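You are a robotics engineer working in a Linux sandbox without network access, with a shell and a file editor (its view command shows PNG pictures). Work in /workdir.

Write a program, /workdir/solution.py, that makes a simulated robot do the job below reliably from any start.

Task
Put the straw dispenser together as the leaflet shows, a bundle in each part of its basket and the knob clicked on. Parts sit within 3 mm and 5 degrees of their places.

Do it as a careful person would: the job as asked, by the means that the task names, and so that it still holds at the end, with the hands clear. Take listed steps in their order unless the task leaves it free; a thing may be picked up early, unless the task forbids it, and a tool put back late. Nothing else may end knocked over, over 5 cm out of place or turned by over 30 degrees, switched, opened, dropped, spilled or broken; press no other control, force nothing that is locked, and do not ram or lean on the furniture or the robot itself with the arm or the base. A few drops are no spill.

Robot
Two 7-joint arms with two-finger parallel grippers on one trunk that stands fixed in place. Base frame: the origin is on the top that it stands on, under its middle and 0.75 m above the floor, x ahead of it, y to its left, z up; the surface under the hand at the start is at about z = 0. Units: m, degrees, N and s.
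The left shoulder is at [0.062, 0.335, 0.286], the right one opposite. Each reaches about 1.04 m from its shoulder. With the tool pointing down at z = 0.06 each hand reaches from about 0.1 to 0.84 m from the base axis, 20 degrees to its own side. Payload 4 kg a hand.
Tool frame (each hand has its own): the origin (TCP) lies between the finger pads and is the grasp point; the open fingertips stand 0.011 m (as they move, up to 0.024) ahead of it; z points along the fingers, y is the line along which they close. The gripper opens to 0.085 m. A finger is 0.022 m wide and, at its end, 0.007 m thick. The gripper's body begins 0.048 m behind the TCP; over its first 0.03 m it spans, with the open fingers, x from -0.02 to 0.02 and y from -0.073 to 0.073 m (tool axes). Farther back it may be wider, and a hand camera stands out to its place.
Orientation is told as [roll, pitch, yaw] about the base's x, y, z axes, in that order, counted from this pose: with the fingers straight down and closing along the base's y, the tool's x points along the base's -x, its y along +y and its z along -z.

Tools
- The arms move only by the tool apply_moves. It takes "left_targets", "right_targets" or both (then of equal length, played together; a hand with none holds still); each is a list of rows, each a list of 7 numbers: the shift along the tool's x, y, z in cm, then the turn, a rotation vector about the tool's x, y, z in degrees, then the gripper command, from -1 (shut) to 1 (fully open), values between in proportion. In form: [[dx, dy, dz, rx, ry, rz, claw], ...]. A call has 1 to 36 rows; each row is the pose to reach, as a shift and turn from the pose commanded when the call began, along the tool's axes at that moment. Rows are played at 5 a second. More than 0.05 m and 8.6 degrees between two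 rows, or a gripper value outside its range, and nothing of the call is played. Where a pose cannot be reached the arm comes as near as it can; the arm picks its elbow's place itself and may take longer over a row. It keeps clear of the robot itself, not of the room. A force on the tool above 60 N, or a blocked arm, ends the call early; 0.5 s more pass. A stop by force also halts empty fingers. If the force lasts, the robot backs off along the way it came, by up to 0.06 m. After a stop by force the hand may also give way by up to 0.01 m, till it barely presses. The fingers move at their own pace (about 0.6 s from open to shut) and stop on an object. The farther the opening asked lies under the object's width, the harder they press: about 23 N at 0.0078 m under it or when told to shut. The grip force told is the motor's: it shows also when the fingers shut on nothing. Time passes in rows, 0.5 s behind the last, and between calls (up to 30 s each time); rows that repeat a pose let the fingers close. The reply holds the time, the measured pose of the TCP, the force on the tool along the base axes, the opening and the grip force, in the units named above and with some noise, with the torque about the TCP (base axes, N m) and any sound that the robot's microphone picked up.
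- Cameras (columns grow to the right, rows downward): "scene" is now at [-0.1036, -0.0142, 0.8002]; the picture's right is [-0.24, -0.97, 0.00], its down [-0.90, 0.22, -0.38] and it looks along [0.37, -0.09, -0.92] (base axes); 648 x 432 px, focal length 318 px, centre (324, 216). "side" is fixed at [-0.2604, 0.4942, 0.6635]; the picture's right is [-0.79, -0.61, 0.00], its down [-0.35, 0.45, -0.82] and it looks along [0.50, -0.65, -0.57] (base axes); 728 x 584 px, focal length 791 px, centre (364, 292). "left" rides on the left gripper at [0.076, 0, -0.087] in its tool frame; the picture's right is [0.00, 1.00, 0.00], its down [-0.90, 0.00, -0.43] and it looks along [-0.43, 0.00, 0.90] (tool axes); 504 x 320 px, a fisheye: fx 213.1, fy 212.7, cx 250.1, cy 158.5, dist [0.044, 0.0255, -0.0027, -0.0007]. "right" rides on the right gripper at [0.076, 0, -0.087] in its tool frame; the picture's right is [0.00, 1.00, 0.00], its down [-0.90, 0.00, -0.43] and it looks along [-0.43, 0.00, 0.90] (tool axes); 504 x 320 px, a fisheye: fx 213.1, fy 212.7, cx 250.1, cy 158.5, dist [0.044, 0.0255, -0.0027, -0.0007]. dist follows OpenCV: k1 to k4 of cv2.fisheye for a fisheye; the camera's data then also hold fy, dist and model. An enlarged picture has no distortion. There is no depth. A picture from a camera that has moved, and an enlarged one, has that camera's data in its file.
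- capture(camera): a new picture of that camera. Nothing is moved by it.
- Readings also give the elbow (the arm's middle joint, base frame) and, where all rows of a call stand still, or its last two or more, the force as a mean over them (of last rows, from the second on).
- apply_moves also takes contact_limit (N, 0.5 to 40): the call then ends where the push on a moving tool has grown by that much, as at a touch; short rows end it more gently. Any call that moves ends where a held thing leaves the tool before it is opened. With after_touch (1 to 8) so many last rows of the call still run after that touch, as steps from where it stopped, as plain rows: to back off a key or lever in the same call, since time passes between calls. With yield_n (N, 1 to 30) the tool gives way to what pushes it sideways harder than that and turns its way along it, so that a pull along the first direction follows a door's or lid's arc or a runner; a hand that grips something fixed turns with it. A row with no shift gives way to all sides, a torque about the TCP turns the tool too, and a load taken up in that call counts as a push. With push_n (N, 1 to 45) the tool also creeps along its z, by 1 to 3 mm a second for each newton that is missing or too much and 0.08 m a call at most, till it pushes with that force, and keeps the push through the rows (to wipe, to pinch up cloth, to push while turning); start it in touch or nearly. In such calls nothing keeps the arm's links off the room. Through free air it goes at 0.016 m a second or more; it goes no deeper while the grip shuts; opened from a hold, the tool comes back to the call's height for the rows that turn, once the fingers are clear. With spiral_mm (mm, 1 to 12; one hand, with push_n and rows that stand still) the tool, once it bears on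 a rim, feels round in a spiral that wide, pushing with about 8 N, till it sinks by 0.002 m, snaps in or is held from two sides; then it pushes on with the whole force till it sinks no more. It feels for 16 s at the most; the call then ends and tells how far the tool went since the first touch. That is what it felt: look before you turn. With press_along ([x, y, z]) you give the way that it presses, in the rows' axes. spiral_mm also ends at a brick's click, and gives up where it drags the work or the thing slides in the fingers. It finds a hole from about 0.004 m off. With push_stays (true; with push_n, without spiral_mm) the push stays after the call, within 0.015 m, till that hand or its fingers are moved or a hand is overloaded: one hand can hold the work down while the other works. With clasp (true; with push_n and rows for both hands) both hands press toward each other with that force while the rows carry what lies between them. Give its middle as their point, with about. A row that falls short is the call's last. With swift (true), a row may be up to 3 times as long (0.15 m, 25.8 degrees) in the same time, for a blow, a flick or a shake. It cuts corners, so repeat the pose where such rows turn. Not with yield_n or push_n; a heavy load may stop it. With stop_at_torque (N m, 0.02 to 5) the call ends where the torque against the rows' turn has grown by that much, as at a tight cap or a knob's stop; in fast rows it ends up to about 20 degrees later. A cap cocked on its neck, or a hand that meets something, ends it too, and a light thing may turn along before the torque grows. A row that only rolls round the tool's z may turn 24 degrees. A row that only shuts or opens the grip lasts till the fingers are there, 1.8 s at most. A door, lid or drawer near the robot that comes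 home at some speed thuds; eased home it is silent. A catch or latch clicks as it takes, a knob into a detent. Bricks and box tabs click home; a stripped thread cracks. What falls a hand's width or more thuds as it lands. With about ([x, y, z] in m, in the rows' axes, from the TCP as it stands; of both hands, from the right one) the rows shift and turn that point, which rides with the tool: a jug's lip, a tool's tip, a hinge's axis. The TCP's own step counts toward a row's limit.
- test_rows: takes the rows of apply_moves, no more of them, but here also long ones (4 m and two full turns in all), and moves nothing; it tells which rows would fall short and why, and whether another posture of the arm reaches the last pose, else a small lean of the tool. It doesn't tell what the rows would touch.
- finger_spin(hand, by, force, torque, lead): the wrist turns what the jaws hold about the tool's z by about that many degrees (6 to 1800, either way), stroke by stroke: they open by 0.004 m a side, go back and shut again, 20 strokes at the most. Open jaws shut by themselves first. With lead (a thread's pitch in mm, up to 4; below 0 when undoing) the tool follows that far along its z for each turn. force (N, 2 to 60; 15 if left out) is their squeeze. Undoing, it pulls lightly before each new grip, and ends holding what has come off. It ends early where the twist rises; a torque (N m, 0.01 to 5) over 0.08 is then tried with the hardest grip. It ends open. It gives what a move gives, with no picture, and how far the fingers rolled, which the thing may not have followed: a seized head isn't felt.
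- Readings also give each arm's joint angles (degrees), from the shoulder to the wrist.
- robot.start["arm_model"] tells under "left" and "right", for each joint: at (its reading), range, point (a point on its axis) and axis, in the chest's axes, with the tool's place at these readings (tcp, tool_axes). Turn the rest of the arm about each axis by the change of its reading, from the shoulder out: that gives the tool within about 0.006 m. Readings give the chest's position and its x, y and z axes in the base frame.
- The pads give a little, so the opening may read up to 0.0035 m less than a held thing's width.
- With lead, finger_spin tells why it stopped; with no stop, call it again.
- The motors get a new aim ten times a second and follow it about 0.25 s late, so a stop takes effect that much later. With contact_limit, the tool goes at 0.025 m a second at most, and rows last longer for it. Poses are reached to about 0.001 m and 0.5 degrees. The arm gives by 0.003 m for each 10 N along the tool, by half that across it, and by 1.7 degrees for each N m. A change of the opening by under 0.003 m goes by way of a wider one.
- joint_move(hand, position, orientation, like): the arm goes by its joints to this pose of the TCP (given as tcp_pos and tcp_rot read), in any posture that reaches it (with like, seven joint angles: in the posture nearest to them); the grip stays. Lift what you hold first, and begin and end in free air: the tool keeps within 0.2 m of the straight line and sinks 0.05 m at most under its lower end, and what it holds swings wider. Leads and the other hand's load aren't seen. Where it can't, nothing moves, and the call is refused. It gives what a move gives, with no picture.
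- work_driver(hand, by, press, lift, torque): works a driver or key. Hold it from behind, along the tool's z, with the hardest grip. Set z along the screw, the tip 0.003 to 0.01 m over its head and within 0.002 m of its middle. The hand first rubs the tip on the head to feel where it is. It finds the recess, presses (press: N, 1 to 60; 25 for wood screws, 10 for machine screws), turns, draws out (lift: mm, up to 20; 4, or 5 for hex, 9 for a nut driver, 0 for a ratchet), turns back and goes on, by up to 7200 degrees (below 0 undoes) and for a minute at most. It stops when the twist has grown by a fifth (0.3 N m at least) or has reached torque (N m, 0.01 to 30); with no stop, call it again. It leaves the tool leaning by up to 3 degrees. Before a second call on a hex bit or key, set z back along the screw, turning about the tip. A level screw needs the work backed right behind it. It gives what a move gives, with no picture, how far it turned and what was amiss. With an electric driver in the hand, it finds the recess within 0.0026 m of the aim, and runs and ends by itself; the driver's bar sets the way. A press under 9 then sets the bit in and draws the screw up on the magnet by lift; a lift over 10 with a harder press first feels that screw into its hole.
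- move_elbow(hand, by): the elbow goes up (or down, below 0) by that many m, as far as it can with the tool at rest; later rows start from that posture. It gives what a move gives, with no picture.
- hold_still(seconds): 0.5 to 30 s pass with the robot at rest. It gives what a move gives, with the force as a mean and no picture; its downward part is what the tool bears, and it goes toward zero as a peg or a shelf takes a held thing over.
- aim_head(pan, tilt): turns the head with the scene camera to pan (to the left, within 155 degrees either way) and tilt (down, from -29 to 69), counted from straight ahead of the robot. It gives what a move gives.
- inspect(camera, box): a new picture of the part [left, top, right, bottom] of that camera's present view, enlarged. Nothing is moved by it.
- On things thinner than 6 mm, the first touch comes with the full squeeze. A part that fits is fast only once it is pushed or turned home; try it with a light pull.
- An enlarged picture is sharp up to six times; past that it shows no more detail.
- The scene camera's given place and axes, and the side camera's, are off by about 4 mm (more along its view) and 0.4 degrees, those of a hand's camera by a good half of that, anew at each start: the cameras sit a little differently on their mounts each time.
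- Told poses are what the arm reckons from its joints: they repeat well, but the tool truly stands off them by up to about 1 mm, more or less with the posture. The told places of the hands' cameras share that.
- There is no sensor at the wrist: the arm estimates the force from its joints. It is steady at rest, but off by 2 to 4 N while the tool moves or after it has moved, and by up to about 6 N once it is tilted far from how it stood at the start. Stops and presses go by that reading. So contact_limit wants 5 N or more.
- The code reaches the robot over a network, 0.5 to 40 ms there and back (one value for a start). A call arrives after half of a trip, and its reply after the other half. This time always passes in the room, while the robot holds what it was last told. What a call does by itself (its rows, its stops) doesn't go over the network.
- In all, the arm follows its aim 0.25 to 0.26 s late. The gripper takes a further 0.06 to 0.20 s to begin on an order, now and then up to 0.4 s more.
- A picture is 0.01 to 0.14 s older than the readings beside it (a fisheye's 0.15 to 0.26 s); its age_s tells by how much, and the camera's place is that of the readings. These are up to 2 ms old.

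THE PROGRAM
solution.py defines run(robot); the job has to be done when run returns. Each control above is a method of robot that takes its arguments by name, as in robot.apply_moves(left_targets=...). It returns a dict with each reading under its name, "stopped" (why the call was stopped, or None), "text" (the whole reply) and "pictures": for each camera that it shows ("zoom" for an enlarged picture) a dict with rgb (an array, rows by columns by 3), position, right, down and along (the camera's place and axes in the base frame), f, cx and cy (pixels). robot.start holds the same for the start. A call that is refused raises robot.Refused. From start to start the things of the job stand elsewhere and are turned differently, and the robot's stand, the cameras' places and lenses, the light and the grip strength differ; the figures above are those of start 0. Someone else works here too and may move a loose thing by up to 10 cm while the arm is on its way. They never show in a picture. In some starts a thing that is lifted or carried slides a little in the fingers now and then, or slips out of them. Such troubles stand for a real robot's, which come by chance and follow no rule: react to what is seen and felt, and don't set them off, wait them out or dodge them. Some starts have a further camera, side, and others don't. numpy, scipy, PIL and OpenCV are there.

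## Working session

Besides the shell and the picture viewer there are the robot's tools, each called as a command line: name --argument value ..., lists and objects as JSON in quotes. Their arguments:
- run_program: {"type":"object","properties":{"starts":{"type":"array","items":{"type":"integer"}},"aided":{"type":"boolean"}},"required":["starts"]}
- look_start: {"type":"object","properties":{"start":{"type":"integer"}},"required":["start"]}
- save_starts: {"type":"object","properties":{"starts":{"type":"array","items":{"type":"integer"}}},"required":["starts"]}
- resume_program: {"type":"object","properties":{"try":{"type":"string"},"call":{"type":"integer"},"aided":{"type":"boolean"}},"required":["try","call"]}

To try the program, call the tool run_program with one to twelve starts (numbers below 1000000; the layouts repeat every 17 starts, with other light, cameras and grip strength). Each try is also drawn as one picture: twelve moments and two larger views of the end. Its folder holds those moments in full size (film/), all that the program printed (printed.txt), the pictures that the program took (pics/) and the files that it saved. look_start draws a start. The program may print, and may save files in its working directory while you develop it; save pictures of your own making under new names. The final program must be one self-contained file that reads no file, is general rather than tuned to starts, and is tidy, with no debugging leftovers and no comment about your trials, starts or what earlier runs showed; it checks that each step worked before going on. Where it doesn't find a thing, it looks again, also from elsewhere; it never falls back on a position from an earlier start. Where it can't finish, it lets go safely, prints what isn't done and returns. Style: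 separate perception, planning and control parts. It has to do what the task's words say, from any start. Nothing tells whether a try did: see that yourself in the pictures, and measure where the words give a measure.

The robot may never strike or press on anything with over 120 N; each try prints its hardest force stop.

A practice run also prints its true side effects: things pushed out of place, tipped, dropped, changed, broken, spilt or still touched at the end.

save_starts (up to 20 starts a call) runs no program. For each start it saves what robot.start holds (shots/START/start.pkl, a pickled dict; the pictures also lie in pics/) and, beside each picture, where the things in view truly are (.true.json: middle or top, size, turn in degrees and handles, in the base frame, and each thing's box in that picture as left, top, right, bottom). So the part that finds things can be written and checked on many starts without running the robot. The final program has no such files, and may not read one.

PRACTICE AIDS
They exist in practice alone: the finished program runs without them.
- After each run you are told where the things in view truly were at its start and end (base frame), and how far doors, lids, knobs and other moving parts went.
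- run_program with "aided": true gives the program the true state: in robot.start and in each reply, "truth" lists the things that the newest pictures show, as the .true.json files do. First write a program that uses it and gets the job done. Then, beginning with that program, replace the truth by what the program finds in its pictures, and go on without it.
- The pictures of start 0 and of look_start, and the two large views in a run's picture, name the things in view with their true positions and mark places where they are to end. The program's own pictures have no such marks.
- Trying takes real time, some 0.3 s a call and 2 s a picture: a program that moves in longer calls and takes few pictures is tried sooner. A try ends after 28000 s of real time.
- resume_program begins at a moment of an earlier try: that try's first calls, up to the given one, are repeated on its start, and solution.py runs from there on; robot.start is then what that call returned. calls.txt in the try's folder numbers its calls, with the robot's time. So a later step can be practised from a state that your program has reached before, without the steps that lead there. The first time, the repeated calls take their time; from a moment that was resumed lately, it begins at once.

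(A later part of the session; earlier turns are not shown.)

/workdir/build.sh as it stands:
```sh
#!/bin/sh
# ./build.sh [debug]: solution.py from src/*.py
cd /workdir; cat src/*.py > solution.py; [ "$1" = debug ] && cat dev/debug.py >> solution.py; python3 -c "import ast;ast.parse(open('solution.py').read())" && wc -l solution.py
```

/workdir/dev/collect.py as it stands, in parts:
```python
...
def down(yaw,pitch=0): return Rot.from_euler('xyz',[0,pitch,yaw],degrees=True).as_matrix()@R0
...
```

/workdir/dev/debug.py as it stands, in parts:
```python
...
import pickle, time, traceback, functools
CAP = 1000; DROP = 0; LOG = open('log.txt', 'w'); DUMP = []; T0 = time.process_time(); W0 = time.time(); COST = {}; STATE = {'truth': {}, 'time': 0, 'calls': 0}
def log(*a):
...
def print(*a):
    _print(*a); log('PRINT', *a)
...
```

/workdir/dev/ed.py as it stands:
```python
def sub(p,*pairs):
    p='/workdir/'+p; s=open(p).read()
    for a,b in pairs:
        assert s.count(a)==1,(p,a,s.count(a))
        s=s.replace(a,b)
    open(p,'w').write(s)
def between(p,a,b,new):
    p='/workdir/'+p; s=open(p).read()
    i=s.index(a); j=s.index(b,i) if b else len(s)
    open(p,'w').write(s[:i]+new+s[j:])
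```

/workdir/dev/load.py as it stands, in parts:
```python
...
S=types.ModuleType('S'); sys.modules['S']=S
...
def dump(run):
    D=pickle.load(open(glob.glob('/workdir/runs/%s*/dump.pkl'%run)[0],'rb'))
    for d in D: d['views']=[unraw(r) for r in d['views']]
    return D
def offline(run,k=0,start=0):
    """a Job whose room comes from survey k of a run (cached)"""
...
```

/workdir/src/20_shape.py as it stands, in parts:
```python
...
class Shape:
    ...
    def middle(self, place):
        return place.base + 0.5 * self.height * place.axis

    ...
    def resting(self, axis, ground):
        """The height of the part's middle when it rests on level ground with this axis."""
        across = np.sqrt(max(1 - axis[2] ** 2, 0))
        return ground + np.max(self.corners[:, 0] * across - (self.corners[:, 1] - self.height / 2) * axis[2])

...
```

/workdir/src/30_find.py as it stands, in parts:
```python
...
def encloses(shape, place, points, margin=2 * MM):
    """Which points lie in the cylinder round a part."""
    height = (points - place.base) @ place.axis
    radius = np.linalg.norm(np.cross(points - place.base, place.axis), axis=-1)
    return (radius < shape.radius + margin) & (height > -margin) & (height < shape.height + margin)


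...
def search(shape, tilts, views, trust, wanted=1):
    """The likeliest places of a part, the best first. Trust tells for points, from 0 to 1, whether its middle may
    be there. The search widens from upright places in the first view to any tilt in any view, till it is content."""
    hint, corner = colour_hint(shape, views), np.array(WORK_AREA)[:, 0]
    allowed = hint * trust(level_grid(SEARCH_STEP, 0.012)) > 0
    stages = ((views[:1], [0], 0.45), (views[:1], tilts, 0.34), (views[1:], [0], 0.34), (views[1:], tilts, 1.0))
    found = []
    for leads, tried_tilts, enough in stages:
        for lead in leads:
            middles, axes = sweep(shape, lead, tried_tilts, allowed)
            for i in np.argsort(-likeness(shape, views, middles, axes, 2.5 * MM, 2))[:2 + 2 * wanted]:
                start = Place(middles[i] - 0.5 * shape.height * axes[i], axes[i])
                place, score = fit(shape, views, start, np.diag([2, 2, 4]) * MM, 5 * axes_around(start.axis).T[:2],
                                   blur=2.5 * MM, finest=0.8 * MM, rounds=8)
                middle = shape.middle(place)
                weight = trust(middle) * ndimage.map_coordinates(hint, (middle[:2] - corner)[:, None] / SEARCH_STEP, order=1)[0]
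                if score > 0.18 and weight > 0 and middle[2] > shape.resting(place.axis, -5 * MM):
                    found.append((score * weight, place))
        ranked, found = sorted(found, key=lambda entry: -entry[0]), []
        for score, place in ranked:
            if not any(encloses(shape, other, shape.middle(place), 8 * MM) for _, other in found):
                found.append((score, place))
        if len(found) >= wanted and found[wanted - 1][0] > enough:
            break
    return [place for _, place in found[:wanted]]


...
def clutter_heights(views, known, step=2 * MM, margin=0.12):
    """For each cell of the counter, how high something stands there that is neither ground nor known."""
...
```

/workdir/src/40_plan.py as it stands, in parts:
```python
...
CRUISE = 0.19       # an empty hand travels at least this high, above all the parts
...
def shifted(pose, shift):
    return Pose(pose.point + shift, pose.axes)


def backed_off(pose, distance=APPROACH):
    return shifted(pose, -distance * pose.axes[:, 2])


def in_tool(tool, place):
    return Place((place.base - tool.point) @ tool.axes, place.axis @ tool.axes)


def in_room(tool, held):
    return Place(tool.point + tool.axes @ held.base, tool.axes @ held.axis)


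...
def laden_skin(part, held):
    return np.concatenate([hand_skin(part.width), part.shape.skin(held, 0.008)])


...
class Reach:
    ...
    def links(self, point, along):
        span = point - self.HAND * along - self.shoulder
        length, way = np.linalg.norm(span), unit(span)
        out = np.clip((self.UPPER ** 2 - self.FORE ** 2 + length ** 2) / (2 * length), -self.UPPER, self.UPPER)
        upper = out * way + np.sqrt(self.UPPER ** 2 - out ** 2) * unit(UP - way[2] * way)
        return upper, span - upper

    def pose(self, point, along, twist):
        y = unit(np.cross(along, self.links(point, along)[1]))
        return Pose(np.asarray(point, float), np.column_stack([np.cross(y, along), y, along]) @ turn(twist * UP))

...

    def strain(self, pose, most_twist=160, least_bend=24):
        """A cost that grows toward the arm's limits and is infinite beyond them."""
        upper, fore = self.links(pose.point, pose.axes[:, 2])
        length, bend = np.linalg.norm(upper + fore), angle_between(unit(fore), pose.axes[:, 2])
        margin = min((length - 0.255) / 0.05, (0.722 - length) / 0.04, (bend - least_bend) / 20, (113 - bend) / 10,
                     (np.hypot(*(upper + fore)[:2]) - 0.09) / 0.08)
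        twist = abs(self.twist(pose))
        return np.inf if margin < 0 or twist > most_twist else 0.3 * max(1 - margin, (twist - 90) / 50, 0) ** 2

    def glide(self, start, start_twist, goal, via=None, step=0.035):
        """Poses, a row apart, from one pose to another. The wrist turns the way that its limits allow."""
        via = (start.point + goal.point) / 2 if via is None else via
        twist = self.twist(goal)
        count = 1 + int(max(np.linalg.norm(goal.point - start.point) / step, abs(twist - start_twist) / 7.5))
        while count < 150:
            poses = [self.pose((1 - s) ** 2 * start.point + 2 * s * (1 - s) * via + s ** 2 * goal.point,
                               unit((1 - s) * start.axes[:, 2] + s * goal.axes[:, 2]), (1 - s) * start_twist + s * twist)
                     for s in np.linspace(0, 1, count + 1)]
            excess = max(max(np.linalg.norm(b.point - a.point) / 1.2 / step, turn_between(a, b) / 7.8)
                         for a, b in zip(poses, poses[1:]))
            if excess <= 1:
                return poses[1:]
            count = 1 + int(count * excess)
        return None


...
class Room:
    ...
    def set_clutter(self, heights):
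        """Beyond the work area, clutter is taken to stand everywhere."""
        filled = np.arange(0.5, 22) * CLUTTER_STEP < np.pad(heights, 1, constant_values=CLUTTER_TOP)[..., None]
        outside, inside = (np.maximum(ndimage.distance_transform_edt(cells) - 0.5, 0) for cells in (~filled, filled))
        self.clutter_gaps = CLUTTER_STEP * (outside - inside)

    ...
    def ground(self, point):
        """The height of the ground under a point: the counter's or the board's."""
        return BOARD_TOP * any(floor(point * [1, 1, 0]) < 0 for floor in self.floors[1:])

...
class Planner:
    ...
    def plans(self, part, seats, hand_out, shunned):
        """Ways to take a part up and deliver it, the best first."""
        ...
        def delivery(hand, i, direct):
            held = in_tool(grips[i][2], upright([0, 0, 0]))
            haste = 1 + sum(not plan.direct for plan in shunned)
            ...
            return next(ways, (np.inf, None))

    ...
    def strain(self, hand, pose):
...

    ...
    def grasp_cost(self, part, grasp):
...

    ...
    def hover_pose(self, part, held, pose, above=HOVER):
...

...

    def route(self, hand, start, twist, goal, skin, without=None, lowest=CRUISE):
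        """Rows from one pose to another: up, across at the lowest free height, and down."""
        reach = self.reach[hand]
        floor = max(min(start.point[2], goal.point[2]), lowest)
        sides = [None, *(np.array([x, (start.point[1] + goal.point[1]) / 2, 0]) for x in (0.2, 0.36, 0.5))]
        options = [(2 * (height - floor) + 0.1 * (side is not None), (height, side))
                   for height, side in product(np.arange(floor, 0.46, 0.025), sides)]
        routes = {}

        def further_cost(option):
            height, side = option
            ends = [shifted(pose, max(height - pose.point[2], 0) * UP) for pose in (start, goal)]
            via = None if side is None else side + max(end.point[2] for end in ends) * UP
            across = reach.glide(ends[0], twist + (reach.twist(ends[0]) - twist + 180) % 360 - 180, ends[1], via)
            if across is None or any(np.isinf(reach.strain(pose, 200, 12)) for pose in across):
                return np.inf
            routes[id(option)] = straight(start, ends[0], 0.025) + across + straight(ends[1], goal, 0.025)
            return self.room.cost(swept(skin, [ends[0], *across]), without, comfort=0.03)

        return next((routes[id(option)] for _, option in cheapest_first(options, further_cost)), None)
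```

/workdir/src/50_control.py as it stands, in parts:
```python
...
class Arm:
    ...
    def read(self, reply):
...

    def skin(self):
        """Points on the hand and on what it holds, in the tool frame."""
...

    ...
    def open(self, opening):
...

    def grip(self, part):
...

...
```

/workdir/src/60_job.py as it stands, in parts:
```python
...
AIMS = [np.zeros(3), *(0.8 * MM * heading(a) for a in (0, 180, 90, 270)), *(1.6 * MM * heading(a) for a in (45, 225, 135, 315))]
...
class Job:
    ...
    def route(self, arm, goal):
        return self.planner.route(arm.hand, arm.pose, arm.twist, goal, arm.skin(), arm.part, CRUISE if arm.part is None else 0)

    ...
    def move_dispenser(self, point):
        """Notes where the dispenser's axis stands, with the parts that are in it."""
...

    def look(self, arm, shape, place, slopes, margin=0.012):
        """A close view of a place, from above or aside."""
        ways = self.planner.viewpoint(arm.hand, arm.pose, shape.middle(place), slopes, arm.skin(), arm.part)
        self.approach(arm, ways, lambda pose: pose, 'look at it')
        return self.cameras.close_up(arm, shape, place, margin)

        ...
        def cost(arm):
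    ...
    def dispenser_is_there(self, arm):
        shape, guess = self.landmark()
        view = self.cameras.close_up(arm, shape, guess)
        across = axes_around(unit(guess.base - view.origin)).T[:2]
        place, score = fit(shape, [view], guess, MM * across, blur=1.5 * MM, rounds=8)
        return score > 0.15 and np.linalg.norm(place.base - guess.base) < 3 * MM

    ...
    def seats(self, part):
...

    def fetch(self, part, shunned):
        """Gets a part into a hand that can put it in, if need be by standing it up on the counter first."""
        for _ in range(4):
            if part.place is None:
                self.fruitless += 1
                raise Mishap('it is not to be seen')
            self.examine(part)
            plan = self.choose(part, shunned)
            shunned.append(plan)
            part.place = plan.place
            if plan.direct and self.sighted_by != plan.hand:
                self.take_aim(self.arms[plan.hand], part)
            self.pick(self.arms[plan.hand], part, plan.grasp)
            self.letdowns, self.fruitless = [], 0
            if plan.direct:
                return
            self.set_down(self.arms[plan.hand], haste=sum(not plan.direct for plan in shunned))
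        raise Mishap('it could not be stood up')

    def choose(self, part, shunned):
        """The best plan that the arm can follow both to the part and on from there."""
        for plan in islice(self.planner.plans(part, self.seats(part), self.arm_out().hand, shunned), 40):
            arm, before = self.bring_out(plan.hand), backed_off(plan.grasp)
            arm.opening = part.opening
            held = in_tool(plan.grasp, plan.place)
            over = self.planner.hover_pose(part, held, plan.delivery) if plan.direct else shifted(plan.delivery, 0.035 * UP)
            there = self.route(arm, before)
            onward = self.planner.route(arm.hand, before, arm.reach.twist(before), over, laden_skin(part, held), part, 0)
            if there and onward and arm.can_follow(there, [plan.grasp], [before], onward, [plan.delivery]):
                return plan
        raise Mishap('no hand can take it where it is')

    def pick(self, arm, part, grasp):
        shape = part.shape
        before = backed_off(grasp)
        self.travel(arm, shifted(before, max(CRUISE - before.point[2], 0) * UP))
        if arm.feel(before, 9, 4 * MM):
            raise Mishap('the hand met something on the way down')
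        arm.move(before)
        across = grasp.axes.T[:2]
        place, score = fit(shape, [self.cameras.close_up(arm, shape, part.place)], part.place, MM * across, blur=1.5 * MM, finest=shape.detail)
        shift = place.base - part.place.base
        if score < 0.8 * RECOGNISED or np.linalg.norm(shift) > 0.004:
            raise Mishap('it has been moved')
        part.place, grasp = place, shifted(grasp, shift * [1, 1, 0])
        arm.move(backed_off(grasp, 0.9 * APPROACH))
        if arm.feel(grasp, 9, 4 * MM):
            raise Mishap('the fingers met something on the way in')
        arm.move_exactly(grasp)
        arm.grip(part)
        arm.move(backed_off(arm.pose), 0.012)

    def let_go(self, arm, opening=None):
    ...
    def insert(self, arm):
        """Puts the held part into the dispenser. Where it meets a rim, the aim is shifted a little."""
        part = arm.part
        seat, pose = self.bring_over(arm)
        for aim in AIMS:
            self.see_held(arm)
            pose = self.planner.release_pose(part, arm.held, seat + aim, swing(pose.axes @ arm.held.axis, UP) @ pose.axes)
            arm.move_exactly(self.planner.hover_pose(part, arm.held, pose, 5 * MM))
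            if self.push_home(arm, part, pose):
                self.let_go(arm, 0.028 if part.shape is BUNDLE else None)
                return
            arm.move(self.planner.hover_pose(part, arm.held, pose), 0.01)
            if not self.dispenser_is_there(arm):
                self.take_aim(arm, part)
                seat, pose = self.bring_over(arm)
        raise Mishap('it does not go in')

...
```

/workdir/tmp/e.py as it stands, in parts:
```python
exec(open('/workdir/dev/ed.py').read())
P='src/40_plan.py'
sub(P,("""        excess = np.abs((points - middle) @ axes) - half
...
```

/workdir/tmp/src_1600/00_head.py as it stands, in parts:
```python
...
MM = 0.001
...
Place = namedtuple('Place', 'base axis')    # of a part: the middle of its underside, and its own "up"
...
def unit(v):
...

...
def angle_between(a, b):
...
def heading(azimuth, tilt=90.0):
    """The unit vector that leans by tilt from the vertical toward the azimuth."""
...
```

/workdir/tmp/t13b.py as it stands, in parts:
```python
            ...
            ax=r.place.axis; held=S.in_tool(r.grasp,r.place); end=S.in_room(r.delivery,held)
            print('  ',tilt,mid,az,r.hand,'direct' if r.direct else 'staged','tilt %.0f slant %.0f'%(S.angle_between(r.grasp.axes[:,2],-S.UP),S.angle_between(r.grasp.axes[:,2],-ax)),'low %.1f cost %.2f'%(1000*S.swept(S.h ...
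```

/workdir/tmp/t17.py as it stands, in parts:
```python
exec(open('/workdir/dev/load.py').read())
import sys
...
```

View /workdir/runs/018_start20/film.png

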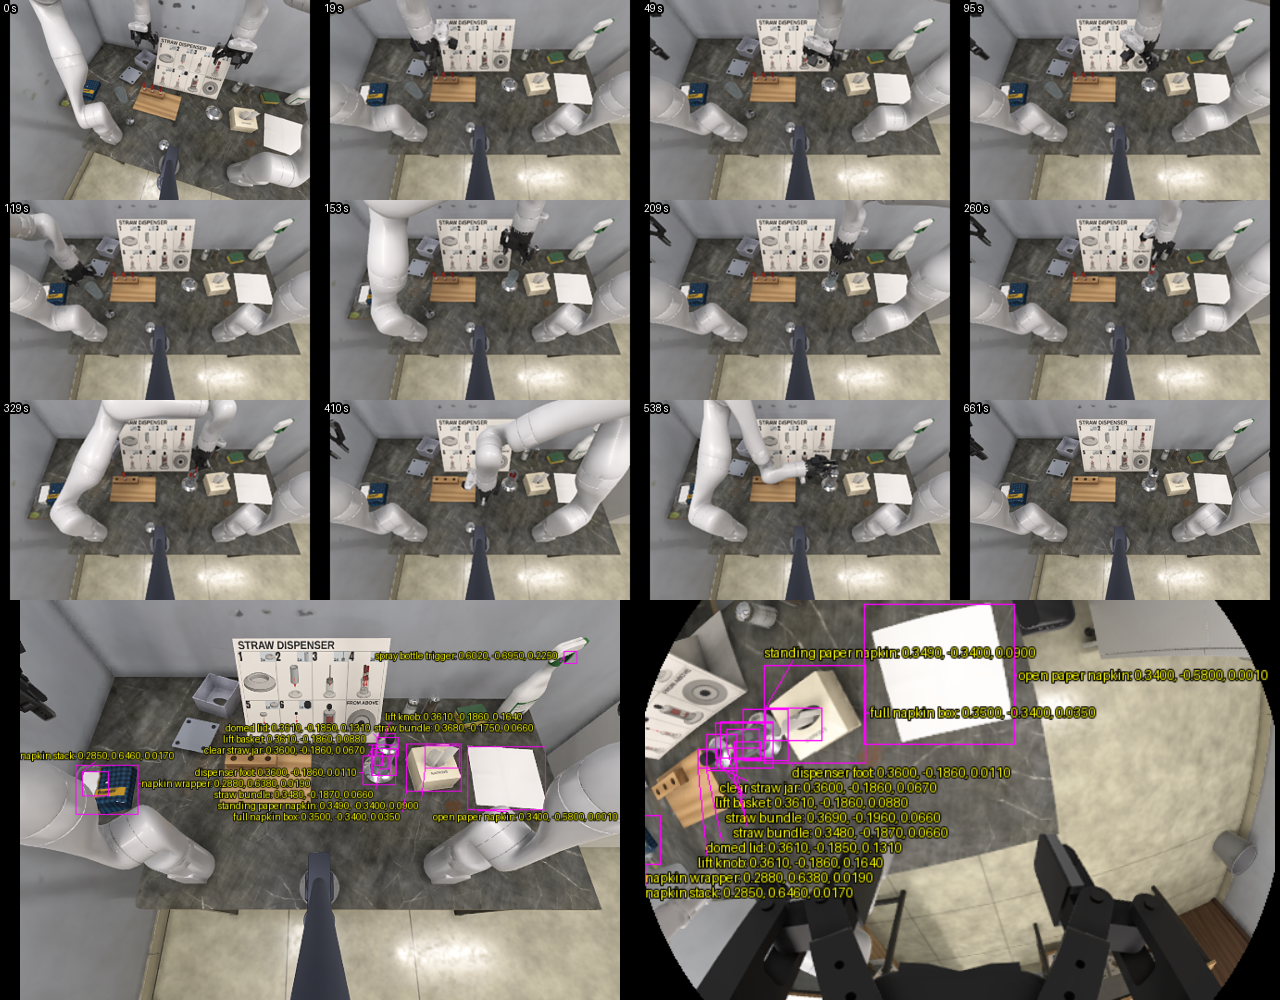

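```bash
cd /workdir && python3 - <<'E'
exec(open('dev/ed.py').read())
between('src/40_plan.py','    def strain(self, pose, most_twist=160','    def glide(','''    def strain(self, pose, most_twist=160, least_bend=24):
        """A cost that grows toward the arm's limits and is infinite beyond them. The wrist should bend the
        same way as the elbow or sideways: on the way to any other bend, the elbow swings far out."""
        upper, fore = self.links(pose.point, pose.axes[:, 2])
        length, bend = np.linalg.norm(upper + fore), angle_between(unit(fore), pose.axes[:, 2])
        inward = unit(fore * (upper @ fore) - upper * (fore @ fore)) @ pose.axes[:, 2]
        margin = min((length - 0.255) / 0.05, (0.722 - length) / 0.04, (bend - least_bend) / 20, (113 - bend) / 10,
                     (np.hypot(*(upper + fore)[:2]) - 0.09) / 0.08, (inward + 0.25) / 0.3)
        twist = abs(self.twist(pose))
        return np.inf if margin < 0 or twist > most_twist else 0.3 * max(1 - margin, (twist - 90) / 50, 0) ** 2

''')
sub('src/40_plan.py',
 ("""    def route(self, hand, start, twist, goal, skin, without=None, lowest=CRUISE):
        \"\"\"Rows from one pose to another: up, across at the lowest free height, and down.\"\"\"
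        reach = self.reach[hand]
        floor = max(min(start.point[2], goal.point[2]), lowest)
""","""    def route(self, hand, start, twist, goal, skin, carried=None):
        \"\"\"Rows from one pose to another: up, across at the lowest free height, and down.\"\"\"
        reach, (low, high) = self.reach[hand], sorted((start.point[2], goal.point[2]))
        floor = max(low, CRUISE) if carried is None else high
"""),
 ("[ends[0], *across]), without, comfort=0.03)","[ends[0], *across]), carried, comfort=0.03)"))
sub('src/60_job.py',
 ("arm.skin(), arm.part, CRUISE if arm.part is None else 0)","arm.skin(), arm.part)"),
 ("laden_skin(part, held), part, 0)","laden_skin(part, held), part)"),
 ("np.linalg.norm(place.base - guess.base) < 3 * MM","np.linalg.norm(place.base - guess.base) < 7 * MM"),
 ("            self.letdowns, self.fruitless = [], 0\n",""),
 ("        arm.grip(part)\n","        arm.grip(part)\n        self.letdowns, self.fruitless = [], 0\n"),
 ("        for aim in AIMS:\n","        for attempt, aim in enumerate(AIMS):\n"),
 ("            if not self.dispenser_is_there(arm):\n","            if attempt == 4 or not self.dispenser_is_there(arm):\n"))
sub('src/30_find.py',
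 ("""            if not any(encloses(shape, other, shape.middle(place), 8 * MM) for _, other in found):""",
  """            core = place.base + np.linspace(0, shape.height, 7)[:, None] * place.axis
            if not any(encloses(shape, other, core, 6 * MM).any() for _, other in found):"""))
E
ls runs/*/dump.pkl; cat > tmp/t18.py <<'E'
exec(open('/workdir/dev/load.py').read())
import sys
rng=np.random.default_rng(int(sys.argv[1]))
for run in sys.argv[2:]:
  job=offline(run,0); P=job.planner
  V=[d for d in dump(run) if d['tag']=='survey'][0]['views']; job.room.set_clutter(S.clutter_heights(V,S.partial(job.room.taken,margin=0.012))); del V
  orig=[p.place for p in job.parts]; print(run,job.room.foot.base)
  for idx,tilts in ((0,(90,)),(1,(98,)),(2,(90,)),(4,(90,90)),(5,(180,)),(6,(90,90,180))):
    part=job.parts[idx]
    for p,o in zip(job.parts,orig): p.seated=job.parts.index(p)<idx; p.place=o
    job.move_dispenser(job.room.foot.base); a=rng.uniform(0,360); job.empty=[job.room.foot.base+0.013*S.heading(a+120*k) for k in range(3 if idx==2 else 1)]
    for tilt in tilts:
        while 1:
            ax=S.heading(rng.uniform(0,360),tilt); m=np.array([rng.uniform(0.1,0.43),rng.uniform(-0.3,0.3),0.]); m[2]=part.shape.resting(ax,job.room.ground(m))+0.0003
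            part.place=S.Place(m-0.5*part.shape.height*ax,ax)
            sk=part.shape.skin(part.place,0.01)
            if job.room.cost(sk+0.002*S.UP,part,0.004)<1: break
        t=time.time(); r=None
        for k,r in enumerate(S.islice(P.plans(part,job.seats(part),'left',[]),40)):
            held=S.in_tool(r.grasp,r.place); before=S.backed_off(r.grasp)
            over=P.hover_pose(part,held,r.delivery) if r.direct else S.shifted(r.delivery,0.035*S.UP)
            if P.route(r.hand,before,P.reach[r.hand].twist(before),over,S.laden_skin(part,held),part): break
        else: r=None
        print('  ',part.name[:6],tilt,np.round(m[:2]*100),end=' ')
        if r is None: print(None,'%.0fs'%(time.time()-t)); continue
        end=S.in_room(r.delivery,held)
        print(k,r.hand[0],'direct' if r.direct else 'staged','tilt %.0f slant %.0f'%(S.angle_between(r.grasp.axes[:,2],-S.UP),S.angle_between(r.grasp.axes[:,2],-r.place.axis)),'cost %.1f'%(P.grasp_cost(part,r.grasp)),'| tilt %.0f camz %.1f lean %.0f'%(S.angle_between(r.delivery.axes[:,2],-S.UP),r.delivery.axes[2,0],S.angle_between(end.axis,S.UP)),'%.0fs'%(time.time()-t),flush=True)
E
(python3 tmp/t18.py 1 018_start20 016_start29 016_start23 > tmp/o1 2>&1 & python3 tmp/t18.py 2 018_start31 016_start28 016_start34 > tmp/o2 2>&1; wait); cat tmp/o1 tmp/o2
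```

```text
runs/012_start8/dump.pkl
runs/013_start8/dump.pkl
runs/014_start8/dump.pkl
runs/015_start0/dump.pkl
runs/015_start15/dump.pkl
runs/015_start3/dump.pkl
runs/015_start7/dump.pkl
runs/016_start20/dump.pkl
runs/016_start23/dump.pkl
runs/016_start28/dump.pkl
runs/016_start29/dump.pkl
runs/016_start31/dump.pkl
runs/016_start34/dump.pkl
runs/017_start10/dump.pkl
runs/017_start13/dump.pkl
runs/017_start2/dump.pkl
runs/017_start20/dump.pkl
runs/017_start31/dump.pkl
runs/017_start4/dump.pkl
runs/017_start5/dump.pkl
runs/017_start9/dump.pkl
runs/018_start20/dump.pkl
runs/018_start31/dump.pkl
018_start20 [ 0.36 -0.19  0.  ]
   jar 90 [ 28. -10.] 0 l staged tilt 30 slant 60 cost 0.1 | tilt 60 camz 0.9 lean 0 8s
   basket 98 [ 25. -22.] 0 r staged tilt 53 slant 45 cost 0.0 | tilt 35 camz 0.6 lean 10 5s
   bundle 90 [19. 15.] 0 r direct tilt 0 slant 90 cost 0.1 | tilt 90 camz -1.0 lean 0 3s
   bundle 90 [ 28. -13.] 0 l direct tilt 0 slant 90 cost 0.1 | tilt 90 camz -1.0 lean 0 9s
   bundle 90 [31. 17.] 0 r direct tilt 0 slant 90 cost 0.1 | tilt 90 camz -1.0 lean 0 5s
   lid 180 [11.  2.] 0 l staged tilt 45 slant 135 cost 0.7 | tilt 63 camz 0.9 lean 72 3s
   knob 90 [31. 21.] 0 r direct tilt 0 slant 90 cost 0.1 | tilt 90 camz -1.0 lean 0 0s
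   knob 90 [19. 20.] 0 r direct tilt 0 slant 90 cost 0.1 | tilt 90 camz -1.0 lean 0 0s
   knob 180 [27. 15.] 0 r staged tilt 45 slant 135 cost 0.1 | tilt 45 camz -0.7 lean 90 5s
016_start29 [ 0.21 -0.07  0.  ]
   jar 90 [ 36. -19.] 0 l staged tilt 30 slant 60 cost 0.0 | tilt 60 camz -0.9 lean 0 2s
   basket 98 [ 19. -30.] 0 l staged tilt 27 slant 75 cost 0.6 | tilt 65 camz -0.9 lean 10 5s
   bundle 90 [ 38. -13.] 0 l direct tilt 15 slant 75 cost 0.1 | tilt 75 camz -1.0 lean 0 7s
   bundle 90 [26. 24.] 0 r staged tilt 33 slant 60 cost 0.1 | tilt 60 camz -0.9 lean 0 14s
   bundle 90 [ 32. -15.] 0 l direct tilt 0 slant 90 cost 0.7 | tilt 90 camz -1.0 lean 0 11s
   lid 180 [ 33. -19.] 0 r staged tilt 45 slant 135 cost 0.2 | tilt 63 camz 0.9 lean 72 4s
   knob 90 [31. -7.] 0 l direct tilt 15 slant 75 cost 0.0 | tilt 75 camz -1.0 lean 0 0s
   knob 90 [32. -4.] 0 l direct tilt 0 slant 90 cost 0.3 | tilt 90 camz -1.0 lean 0 1s
   knob 180 [31. 19.] 0 r staged tilt 45 slant 135 cost 0.0 | tilt 45 camz -0.7 lean 90 4s
016_start23 [ 0.18 -0.12  0.  ]
   jar 90 [ 18. -26.] 0 l staged tilt 33 slant 60 cost 0.0 | tilt 60 camz -0.9 lean 0 7s
   basket 98 [ 14. -18.] 0 l staged tilt 27 slant 75 cost 2.1 | tilt 65 camz -0.9 lean 10 5s
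   bundle 90 [20.  5.] 0 l direct tilt 15 slant 75 cost 0.1 | tilt 75 camz 1.0 lean 0 19s
   bundle 90 [13. -1.] 0 l direct tilt 30 slant 60 cost 0.7 | tilt 60 camz 0.9 lean 0 22s
   bundle 90 [14.  0.] 0 r staged tilt 45 slant 45 cost 0.7 | tilt 45 camz 0.7 lean 0 19s
   lid 180 [17. 29.] 0 r staged tilt 15 slant 165 cost 0.5 | tilt 5 camz -0.1 lean 170 2s
   knob 90 [ 27. -29.] 0 l direct tilt 45 slant 45 cost 0.7 | tilt 45 camz -0.7 lean 0 2s
   knob 90 [ 25. -17.] 0 l direct tilt 15 slant 75 cost 0.4 | tilt 75 camz 1.0 lean 0 1s
   knob 180 [ 11. -12.] 0 l staged tilt 15 slant 165 cost 0.3 | tilt 5 camz -0.1 lean 170 4s
018_start31 [ 0.32 -0.15  0.  ]
   jar 90 [15. -4.] 0 l staged tilt 33 slant 60 cost 0.0 | tilt 60 camz -0.9 lean 0 12s
   basket 98 [ 23. -19.] 0 l staged tilt 23 slant 75 cost 0.2 | tilt 65 camz -0.9 lean 10 7s
   bundle 90 [ 14. -24.] 0 r staged tilt 45 slant 45 cost 0.1 | tilt 45 camz 0.7 lean 0 13s
   bundle 90 [38. -4.] 0 l direct tilt 0 slant 90 cost 0.1 | tilt 90 camz -1.0 lean 0 4s
   bundle 90 [ 33. -10.] 0 l direct tilt 15 slant 75 cost 0.7 | tilt 75 camz -1.0 lean 0 15s
   lid 180 [ 13. -28.] 0 r staged tilt 45 slant 135 cost 0.5 | tilt 63 camz 0.9 lean 72 2s
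   knob 90 [42.  6.] 0 r direct tilt 15 slant 75 cost 0.4 | tilt 75 camz -1.0 lean 0 0s
   knob 90 [ 23. -18.] 0 l direct tilt 21 slant 75 cost 1.4 | tilt 75 camz 1.0 lean 0 2s
   knob 180 [16.  6.] 0 r staged tilt 45 slant 135 cost 0.0 | tilt 45 camz 0.7 lean 90 4s
016_start28 [ 0.21 -0.29  0.  ]
   jar 90 [41. 15.] 0 l staged tilt 15 slant 105 cost 0.0 | tilt 15 camz -0.3 lean 90 10s
   basket 98 [20. 26.] 0 r staged tilt 23 slant 75 cost 0.0 | tilt 65 camz -0.9 lean 10 3s
   bundle 90 [ 25. -11.] 0 l direct tilt 15 slant 75 cost 0.3 | tilt 75 camz -1.0 lean 0 8s
   bundle 90 [22.  1.] 0 l direct tilt 30 slant 60 cost 0.7 | tilt 60 camz 0.9 lean 0 12s
   bundle 90 [ 15. -17.] 0 l direct tilt 15 slant 75 cost 0.1 | tilt 75 camz -1.0 lean 0 9s
   lid 180 [ 30. -13.] 0 l staged tilt 60 slant 120 cost 0.5 | tilt 48 camz -0.7 lean 72 3s
   knob 90 [ 12. -17.] 0 l direct tilt 15 slant 75 cost 0.0 | tilt 75 camz -1.0 lean 0 0s
   knob 90 [ 35. -26.] 0 l direct tilt 15 slant 75 cost 0.0 | tilt 75 camz -1.0 lean 0 0s
   knob 180 [25. 10.] 0 r staged tilt 45 slant 135 cost 0.0 | tilt 45 camz -0.7 lean 90 4s
016_start34 [ 0.32 -0.22  0.  ]
   jar 90 [30. -7.] 0 r staged tilt 30 slant 60 cost 0.0 | tilt 60 camz 0.9 lean 0 7s
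   basket 98 [23. 28.] 0 r staged tilt 23 slant 75 cost 0.0 | tilt 65 camz -0.9 lean 10 5s
   bundle 90 [11. 23.] 0 r direct tilt 15 slant 75 cost 0.1 | tilt 75 camz -1.0 lean 0 6s
   bundle 90 [ 13. -30.] 0 r staged tilt 45 slant 45 cost 0.7 | tilt 45 camz 0.7 lean 0 12s
   bundle 90 [25. 19.] 0 l direct tilt 21 slant 75 cost 0.1 | tilt 75 camz -1.0 lean 0 13s
   lid 180 [33. 23.] 0 l staged tilt 15 slant 165 cost 0.0 | tilt 5 camz -0.1 lean 170 3s
   knob 90 [23.  4.] 0 l direct tilt 30 slant 60 cost 0.0 | tilt 60 camz 0.9 lean 0 1s
   knob 90 [ 19. -14.] 0 l direct tilt 15 slant 75 cost 0.0 | tilt 75 camz -1.0 lean 0 0s
   knob 180 [20.  9.] 0 r staged tilt 45 slant 135 cost 0.2 | tilt 45 camz 0.7 lean 90 5s
```

```bash
cd /workdir && sed -i 's/^CAP = 1000; DROP = 0/CAP = 2300; DROP = 1/' dev/debug.py && ./build.sh debug && rm -rf runs/017_*
```

```text
1831 solution.py
```

run_program --starts '[2,4,5,9,10,13]' --aided true

```text
start 2: the program ran to its end; ended at 1191 s after 682 calls; force stops 0; side effects: sd basket was dropped, not set down; sd lid was dropped, not set down; picture: runs/019_start2/film.png
truly, at the start (base frame, m): dispenser foot middle [0.192, -0.181, 0.011], turned -33.0 degrees; clear straw jar middle [0.359, -0.061, 0.059], turned 48.0 degrees; lift basket middle [0.267, 0.118, 0.084], turned 31.0 degrees; straw bundle middle [0.358, 0.265, 0.059], turned -90.0 degrees; straw bundle middle [0.358, 0.213, 0.059], turned -90.0 degrees; straw bundle middle [0.358, 0.161, 0.059], turned -90.0 degrees; domed lid middle [0.077, 0.21, 0.011], turned 134.0 degrees; lift knob middle [0.327, 0.343, 0.012], turned -144.0 degrees; straw dispenser leaflet middle [0.577, 0.007, 0.133], turned -100.0 degrees; napkin box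 base middle [0.487, 0.366, 0.007], turned -96.0 degrees; salt shaker middle [0.57, -0.3, 0.044], turned -90.0 degrees; napkin box middle [0.641, 0.326, 0.03], turned -102.0 degrees; straw board middle [0.31, 0.165, 0.02], turned -90.0 degrees; standing paper napkin middle [0.349, -0.34, 0.09], its own corners [[0.348, -0.308, 0.04], [0.353, -0.372, 0.04], [0.355, -0.382, 0.138], [0.342, -0.298, 0.138]], 8% lying open; pepper shaker middle [0.58, -0.37, 0.044], turned -90.0 degrees; full napkin box middle [0.35, -0.34, 0.035], turned -82.0 degrees
truly, at the end (base frame, m): dispenser foot middle [0.192, -0.181, 0.011], turned -33.0 degrees; clear straw jar middle [0.192, -0.181, 0.067], turned -96.0 degrees; lift basket middle [0.192, -0.181, 0.088], turned 9.0 degrees; straw bundle middle [0.181, -0.178, 0.066], turned -24.0 degrees; straw bundle middle [0.194, -0.192, 0.066], turned -62.0 degrees; straw bundle middle [0.201, -0.173, 0.066], turned -91.0 degrees; domed lid middle [0.192, -0.181, 0.131], turned 132.0 degrees; lift knob middle [0.192, -0.181, 0.165], turned -108.0 degrees; standing paper napkin middle [0.349, -0.34, 0.09], its own corners [[0.348, -0.308, 0.04], [0.353, -0.372, 0.04], [0.355, -0.382, 0.138], [0.342, -0.298, 0.138]], 8% lying open; napkin wrapper middle [0.288, 0.638, 0.019]; open paper napkin middle [0.34, -0.58, 0.001], its own corners [[0.243, -0.468, 0.0], [0.228, -0.677, 0.0], [0.437, -0.692, 0.0], [0.452, -0.483, 0.0]], 100% lying open; spray bottle trigger middle [0.603, -0.694, 0.225], turned to -0.0 degrees (shut 0.0, open 20.0); napkin stack middle [0.285, 0.646, 0.017]; full napkin box middle [0.35, -0.34, 0.035], turned -82.0 degrees
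truly, parts that move: spray bottle trigger turns from 0 (shut) to 20 (open) degrees: -0 at the start, -0 to -0 on the way, -0 at the end
jar: the jar slipped out of the fingers.
jar: it is not where it was seen.
basket: the basket slipped out of the fingers.
bundle 2: the bundle 2 slipped out of the fingers.
lid: the lid slipped out of the fingers.
knob: it is not where it was seen.
knob: the knob slipped out of the fingers.
The dispenser is together.

start 4: the program ran to its end; ended at 1155 s after 912 calls; force stops 0; side effects: sd jar on the floor; picture: runs/019_start4/film.png
truly, at the start (base frame, m): dispenser foot middle [0.276, -0.185, 0.011], turned 168.0 degrees; clear straw jar middle [0.39, -0.114, 0.059], turned 91.0 degrees; lift basket middle [0.296, 0.126, 0.084], turned -146.0 degrees; straw bundle middle [0.357, 0.242, 0.059], turned -90.0 degrees; straw bundle middle [0.358, 0.19, 0.059], turned -90.0 degrees; straw bundle middle [0.358, 0.138, 0.059], turned -90.0 degrees; domed lid middle [0.164, 0.317, 0.011], turned -169.0 degrees; lift knob middle [0.225, 0.217, 0.02], turned 28.0 degrees; straw board middle [0.31, 0.141, 0.02], turned -90.0 degrees; straw dispenser leaflet middle [0.55, 0.0, 0.133], turned -90.0 degrees; napkin box base middle [0.503, 0.34, 0.007], turned -94.0 degrees; napkin box middle [0.658, 0.304, 0.03], turned -101.0 degrees; standing paper napkin middle [0.349, -0.34, 0.09], its own corners [[0.348, -0.308, 0.04], [0.353, -0.372, 0.04], [0.355, -0.382, 0.138], [0.342, -0.298, 0.138]], 8% lying open; full napkin box middle [0.35, -0.34, 0.035], turned -82.0 degrees; boxed napkin stack middle [0.35, -0.34, 0.022]; salt shaker middle [0.57, -0.3, 0.044], turned -90.0 degrees
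truly, at the end (base frame, m): dispenser foot middle [0.276, -0.185, 0.011], turned 168.0 degrees; clear straw jar middle [-0.804, -1.072, -0.722], turned -101.0 degrees; lift basket middle [0.209, -0.312, 0.076], turned -149.0 degrees; straw bundle middle [0.357, 0.242, 0.059], turned -90.0 degrees; straw bundle middle [0.358, 0.19, 0.059], turned -90.0 degrees; straw bundle middle [0.22, -0.229, 0.051], turned -124.0 degrees; domed lid middle [0.164, 0.317, 0.011], turned -169.0 degrees; lift knob middle [0.225, 0.217, 0.02], turned 28.0 degrees; standing paper napkin middle [0.35, -0.34, 0.09], its own corners [[0.348, -0.308, 0.04], [0.354, -0.372, 0.04], [0.357, -0.382, 0.138], [0.344, -0.299, 0.138]], 7% lying open; napkin wrapper middle [0.288, 0.638, 0.019]; open paper napkin middle [0.34, -0.58, 0.001], its own corners [[0.243, -0.468, 0.0], [0.228, -0.677, 0.0], [0.437, -0.692, 0.0], [0.452, -0.483, 0.0]], 100% lying open; spray bottle trigger middle [0.602, -0.695, 0.225], turned to -0.0 degrees (shut 0.0, open 20.0); napkin stack middle [0.285, 0.646, 0.017]; full napkin box middle [0.351, -0.34, 0.035], turned -82.0 degrees
truly, parts that move: spray bottle trigger turns from 0 (shut) to 20 (open) degrees: -0 at the start, -0 to -0 on the way, -0 at the end
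jar: the jar slipped out of the fingers.
basket: the basket slipped out of the fingers.
basket: it is not where it was seen.
basket: the dispenser is not to be seen from close by.
basket: the dispenser is not to be seen from close by.
bundle 1: the bundle 1 slipped out of the fingers.
bundle 1: the dispenser is not to be seen from close by.
bundle 1: the dispenser is not to be seen from close by.
bundle 1: the dispenser is not to be seen from close by.
bundle 1: the dispenser is not to be seen from close by.
bundle 1: the dispenser is not to be seen from close by.
bundle 1: the dispenser is not to be seen from close by.
Not done: bundle 1, bundle 2, bundle 3, lid, knob

start 5: the program ran to its end; ended at 1490 s after 891 calls; force stops 0; side effects: none; picture: runs/019_start5/film.png
truly, at the start (base frame, m): dispenser foot middle [0.261, -0.241, 0.011], turned -179.0 degrees; clear straw jar middle [0.229, 0.353, 0.059], turned -127.0 degrees; lift basket middle [0.301, -0.101, 0.076], turned -170.0 degrees; straw bundle middle [0.308, 0.215, 0.059], turned -90.0 degrees; straw bundle middle [0.308, 0.163, 0.059], turned -90.0 degrees; straw bundle middle [0.308, 0.111, 0.059], turned -90.0 degrees; domed lid middle [0.404, 0.249, 0.011], turned 104.0 degrees; lift knob middle [0.179, -0.053, 0.012], turned -82.0 degrees; straw dispenser leaflet middle [0.491, -0.044, 0.133], turned -91.0 degrees; straw board middle [0.26, 0.115, 0.02], turned -90.0 degrees; salt shaker middle [0.52, -0.35, 0.044], turned -90.0 degrees; napkin box middle [0.555, 0.288, 0.03], turned -124.0 degrees; standing paper napkin middle [0.299, -0.39, 0.09], its own corners [[0.298, -0.358, 0.04], [0.303, -0.422, 0.04], [0.305, -0.432, 0.138], [0.292, -0.348, 0.138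]], 8% lying open; pepper shaker middle [0.53, -0.42, 0.044], turned -90.0 degrees; napkin box base middle [0.428, 0.383, 0.007], turned -118.0 degrees; full napkin box middle [0.3, -0.39, 0.035], turned -82.0 degrees
truly, at the end (base frame, m): dispenser foot middle [0.261, -0.241, 0.011], turned -179.0 degrees; clear straw jar middle [0.261, -0.241, 0.067], turned -101.0 degrees; lift basket middle [0.303, -0.114, 0.076], turned -169.0 degrees; straw bundle middle [0.274, -0.23, 0.063], turned -44.0 degrees; straw bundle middle [0.245, -0.236, 0.063], turned 130.0 degrees; straw bundle middle [0.256, -0.248, 0.064], turned -120.0 degrees; domed lid middle [0.404, 0.25, 0.011], turned 103.0 degrees; lift knob middle [0.116, -0.09, 0.012], turned -73.0 degrees; standing paper napkin middle [0.299, -0.39, 0.09], its own corners [[0.298, -0.358, 0.04], [0.303, -0.422, 0.04], [0.305, -0.432, 0.138], [0.292, -0.348, 0.138]], 8% lying open; spray bottle trigger middle [0.552, -0.745, 0.225], turned to -0.0 degrees (shut 0.0, open 20.0); napkin wrapper middle [0.238, 0.588, 0.019]; napkin stack middle [0.235, 0.596, 0.017]; open paper napkin middle [0.29, -0.63, 0.001], its own corners [[0.193, -0.518, 0.0], [0.178, -0.727, 0.0], [0.387, -0.742, 0.0], [0.402, -0.533, 0.0]], 100% lying open; full napkin box middle [0.3, -0.39, 0.035], turned -82.0 degrees; boxed napkin stack middle [0.3, -0.39, 0.022]; napkin box base middle [0.428, 0.383, 0.007], turned -118.0 degrees
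truly, parts that move: spray bottle trigger turns from 0 (shut) to 20 (open) degrees: -0 at the start, -0 to -0 on the way, -0 at the end
jar: the jar slipped out of the fingers.
basket: the basket slipped out of the fingers.
basket: it is not where it was seen.
basket: it is not where it was seen.
basket: it is not where it was seen.
bundle 2: the bundle 2 slipped out of the fingers.
The bundle 2 is not in its place yet.
bundle 2: it is not where it was seen.
The bundle 3 is not in its place yet.
bundle 3: it is not where it was seen.
bundle 3: it is not to be seen.
bundle 3: it is not to be seen.
bundle 3: it is not to be seen.
bundle 3: it is not to be seen.
bundle 3: it is not to be seen.
Not done: bundle 3, lid, knob

start 9: the program ran to its end; ended at 862 s after 405 calls; force stops 0; side effects: none; picture: runs/019_start9/film.png
truly, at the start (base frame, m): dispenser foot middle [0.308, -0.122, 0.011], turned 92.0 degrees; clear straw jar middle [0.282, 0.242, 0.067], turned 44.0 degrees; lift basket middle [0.337, 0.353, 0.076], turned -109.0 degrees; straw bundle middle [0.358, 0.265, 0.059], turned -90.0 degrees; straw bundle middle [0.358, 0.213, 0.059], turned -90.0 degrees; straw bundle middle [0.358, 0.161, 0.059], turned -90.0 degrees; domed lid middle [0.356, -0.019, 0.011], turned -2.0 degrees; lift knob middle [0.214, -0.121, 0.012], turned 157.0 degrees; straw dispenser leaflet middle [0.532, 0.029, 0.133], turned -86.0 degrees; standing paper napkin middle [0.349, -0.34, 0.09], its own corners [[0.348, -0.308, 0.04], [0.353, -0.372, 0.04], [0.355, -0.382, 0.138], [0.342, -0.298, 0.138]], 8% lying open; straw board middle [0.31, 0.165, 0.02], turned -90.0 degrees; salt shaker middle [0.57, -0.3, 0.044], turned -90.0 degrees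; full napkin box middle [0.35, -0.34, 0.035], turned -82.0 degrees; napkin box base middle [0.498, 0.389, 0.007], turned -97.0 degrees; boxed napkin stack middle [0.35, -0.34, 0.022]; full napkin box base middle [0.35, -0.34, 0.007], turned -82.0 degrees
truly, at the end (base frame, m): dispenser foot middle [0.308, -0.122, 0.011], turned 92.0 degrees; clear straw jar middle [0.263, -0.005, 0.033], turned -22.0 degrees; lift basket middle [0.337, 0.353, 0.076], turned -109.0 degrees; straw bundle middle [0.358, 0.265, 0.059], turned -90.0 degrees; straw bundle middle [0.358, 0.213, 0.059], turned -90.0 degrees; straw bundle middle [0.358, 0.161, 0.059], turned -90.0 degrees; domed lid middle [0.356, -0.019, 0.011], turned -2.0 degrees; lift knob middle [0.214, -0.121, 0.012], turned 157.0 degrees; standing paper napkin middle [0.349, -0.34, 0.09], its own corners [[0.348, -0.308, 0.04], [0.353, -0.372, 0.04], [0.355, -0.382, 0.138], [0.342, -0.298, 0.138]], 8% lying open; napkin wrapper middle [0.288, 0.638, 0.019]; open paper napkin middle [0.34, -0.58, 0.001], its own corners [[0.243, -0.468, 0.0], [0.228, -0.677, 0.0], [0.437, -0.692, 0.0], [0.452, -0.483, 0.0]], 100% lying open; napkin stack middle [0.285, 0.646, 0.017]; spray bottle trigger middle [0.602, -0.695, 0.225], turned to -0.0 degrees (shut 0.0, open 20.0); full napkin box middle [0.35, -0.34, 0.035], turned -82.0 degrees
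truly, parts that move: spray bottle trigger turns from 0 (shut) to 20 (open) degrees: -0 at the start, -0 to -0 on the way, -0 at the end
jar: the jar slipped out of the fingers.
jar: it has been moved.
jar: the hand met something on the way down.
jar: the fingers did not close on the jar.
jar: it has been moved.
jar: it has been moved.
jar: the fingers did not close on the jar.
Not done: jar, basket, bundle 1, bundle 2, bundle 3, lid, knob

start 10: the program ran to its end; ended at 770 s after 375 calls; force stops 0; side effects: none; picture: runs/019_start10/film.png
truly, at the start (base frame, m): dispenser foot middle [0.233, -0.095, 0.011], turned 150.0 degrees; clear straw jar middle [0.323, -0.221, 0.059], turned 17.0 degrees; lift basket middle [0.288, 0.046, 0.084], turned -79.0 degrees; straw bundle middle [0.358, 0.265, 0.059], turned -90.0 degrees; straw bundle middle [0.358, 0.213, 0.059], turned -90.0 degrees; straw bundle middle [0.358, 0.161, 0.059], turned -90.0 degrees; domed lid middle [0.352, -0.041, 0.011], turned -171.0 degrees; lift knob middle [0.325, 0.342, 0.012], turned 159.0 degrees; salt shaker middle [0.57, -0.3, 0.044], turned -90.0 degrees; straw dispenser leaflet middle [0.521, -0.029, 0.133], turned -91.0 degrees; standing paper napkin middle [0.349, -0.34, 0.09], its own corners [[0.348, -0.308, 0.04], [0.353, -0.372, 0.04], [0.355, -0.382, 0.138], [0.342, -0.298, 0.138]], 8% lying open; pepper shaker middle [0.58, -0.37, 0.044], turned -90.0 degrees; full napkin box middle [0.35, -0.34, 0.035], turned -82.0 degrees; boxed napkin stack middle [0.35, -0.34, 0.022]; full napkin box base middle [0.35, -0.34, 0.007], turned -82.0 degrees; napkin box middle [0.61, 0.358, 0.03], turned -110.0 degrees
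truly, at the end (base frame, m): dispenser foot middle [0.233, -0.095, 0.011], turned 150.0 degrees; clear straw jar middle [0.351, -0.197, 0.028], turned -147.0 degrees; lift basket middle [0.288, 0.046, 0.084], turned -79.0 degrees; straw bundle middle [0.358, 0.265, 0.059], turned -90.0 degrees; straw bundle middle [0.358, 0.213, 0.059], turned -90.0 degrees; straw bundle middle [0.358, 0.161, 0.059], turned -90.0 degrees; domed lid middle [0.352, -0.041, 0.011], turned -171.0 degrees; lift knob middle [0.325, 0.342, 0.012], turned 159.0 degrees; standing paper napkin middle [0.349, -0.342, 0.09], its own corners [[0.348, -0.309, 0.04], [0.354, -0.373, 0.04], [0.357, -0.383, 0.138], [0.342, -0.3, 0.138]], 7% lying open; napkin wrapper middle [0.288, 0.638, 0.019]; open paper napkin middle [0.34, -0.58, 0.001], its own corners [[0.243, -0.468, 0.0], [0.228, -0.677, 0.0], [0.437, -0.692, 0.0], [0.452, -0.483, 0.0]], 100% lying open; spray bottle trigger middle [0.602, -0.695, 0.225], turned to -0.0 degrees (shut 0.0, open 20.0); napkin stack middle [0.285, 0.646, 0.017]; full napkin box middle [0.35, -0.342, 0.035], turned -82.0 degrees; napkin box base middle [0.463, 0.418, 0.007], turned -103.0 degrees
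truly, parts that move: spray bottle trigger turns from 0 (shut) to 20 (open) degrees: -0 at the start, -0 to -0 on the way, -0 at the end
jar: the jar slipped out of the fingers.
jar: it is not where it was seen.
jar: it is not where it was seen.
jar: it has been moved.
jar: it has been moved.
jar: it has been moved.
jar: it has been moved.
Not done: jar, basket, bundle 1, bundle 2, bundle 3, lid, knob

start 13: the program ran to its end; ended at 1150 s after 704 calls; force stops 0; side effects: none; picture: runs/019_start13/film.png
truly, at the start (base frame, m): dispenser foot middle [0.376, -0.207, 0.011], turned 179.0 degrees; clear straw jar middle [0.199, -0.111, 0.059], turned 101.0 degrees; lift basket middle [0.171, 0.084, 0.076], turned -165.0 degrees; straw bundle middle [0.358, 0.265, 0.059], turned -90.0 degrees; straw bundle middle [0.358, 0.213, 0.059], turned -90.0 degrees; straw bundle middle [0.358, 0.161, 0.059], turned -90.0 degrees; domed lid middle [0.242, 0.197, 0.019], turned -130.0 degrees; lift knob middle [0.231, 0.293, 0.02], turned 125.0 degrees; salt shaker middle [0.57, -0.3, 0.044], turned -90.0 degrees; standing paper napkin middle [0.349, -0.34, 0.09], its own corners [[0.348, -0.308, 0.04], [0.353, -0.372, 0.04], [0.355, -0.382, 0.138], [0.342, -0.298, 0.138]], 8% lying open; pepper shaker middle [0.58, -0.37, 0.044], turned -90.0 degrees; full napkin box middle [0.35, -0.34, 0.035], turned -82.0 degrees; straw dispenser leaflet middle [0.572, 0.028, 0.133], turned -95.0 degrees; boxed napkin stack middle [0.35, -0.34, 0.022]; full napkin box base middle [0.35, -0.34, 0.007], turned -82.0 degrees; napkin box base middle [0.459, 0.397, 0.007], turned -96.0 degrees
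truly, at the end (base frame, m): dispenser foot middle [0.376, -0.207, 0.011], turned 179.0 degrees; clear straw jar middle [0.376, -0.206, 0.067], turned 113.0 degrees; lift basket middle [0.316, -0.128, 0.076], turned 106.0 degrees; straw bundle middle [0.383, -0.193, 0.063], turned -101.0 degrees; straw bundle middle [0.366, -0.198, 0.063], turned -151.0 degrees; straw bundle middle [0.365, -0.215, 0.063], turned -110.0 degrees; domed lid middle [0.242, 0.197, 0.019], turned -130.0 degrees; lift knob middle [0.231, 0.293, 0.02], turned 125.0 degrees; standing paper napkin middle [0.349, -0.34, 0.09], its own corners [[0.348, -0.308, 0.04], [0.353, -0.372, 0.04], [0.355, -0.382, 0.138], [0.342, -0.298, 0.138]], 8% lying open; napkin wrapper middle [0.288, 0.638, 0.019]; open paper napkin middle [0.34, -0.58, 0.001], its own corners [[0.243, -0.468, 0.0], [0.228, -0.677, 0.0], [0.437, -0.692, 0.0], [0.452, -0.483, 0.0]], 100% lying open; spray bottle trigger middle [0.602, -0.695, 0.225], turned to -0.0 degrees (shut 0.0, open 20.0); napkin stack middle [0.285, 0.646, 0.017]; full napkin box middle [0.35, -0.34, 0.035], turned -82.0 degrees; napkin box base middle [0.459, 0.397, 0.007], turned -96.0 degrees
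truly, parts that move: spray bottle trigger turns from 0 (shut) to 20 (open) degrees: -0 at the start, -0 to -0 on the way, -0 at the end
jar: the jar slipped out of the fingers.
basket: the basket slipped out of the fingers.
basket: it is not where it was seen.
basket: it is not where it was seen.
basket: it is not where it was seen.
bundle 2: the bundle 2 slipped out of the fingers.
The bundle 2 is not in its place yet.
bundle 2: it is not where it was seen.
The bundle 3 is not in its place yet.
bundle 3: it is not where it was seen.
bundle 3: it is not to be seen.
bundle 3: it is not to be seen.
bundle 3: it is not to be seen.
bundle 3: it is not to be seen.
bundle 3: it is not to be seen.
Not done: bundle 3, lid, knob
```

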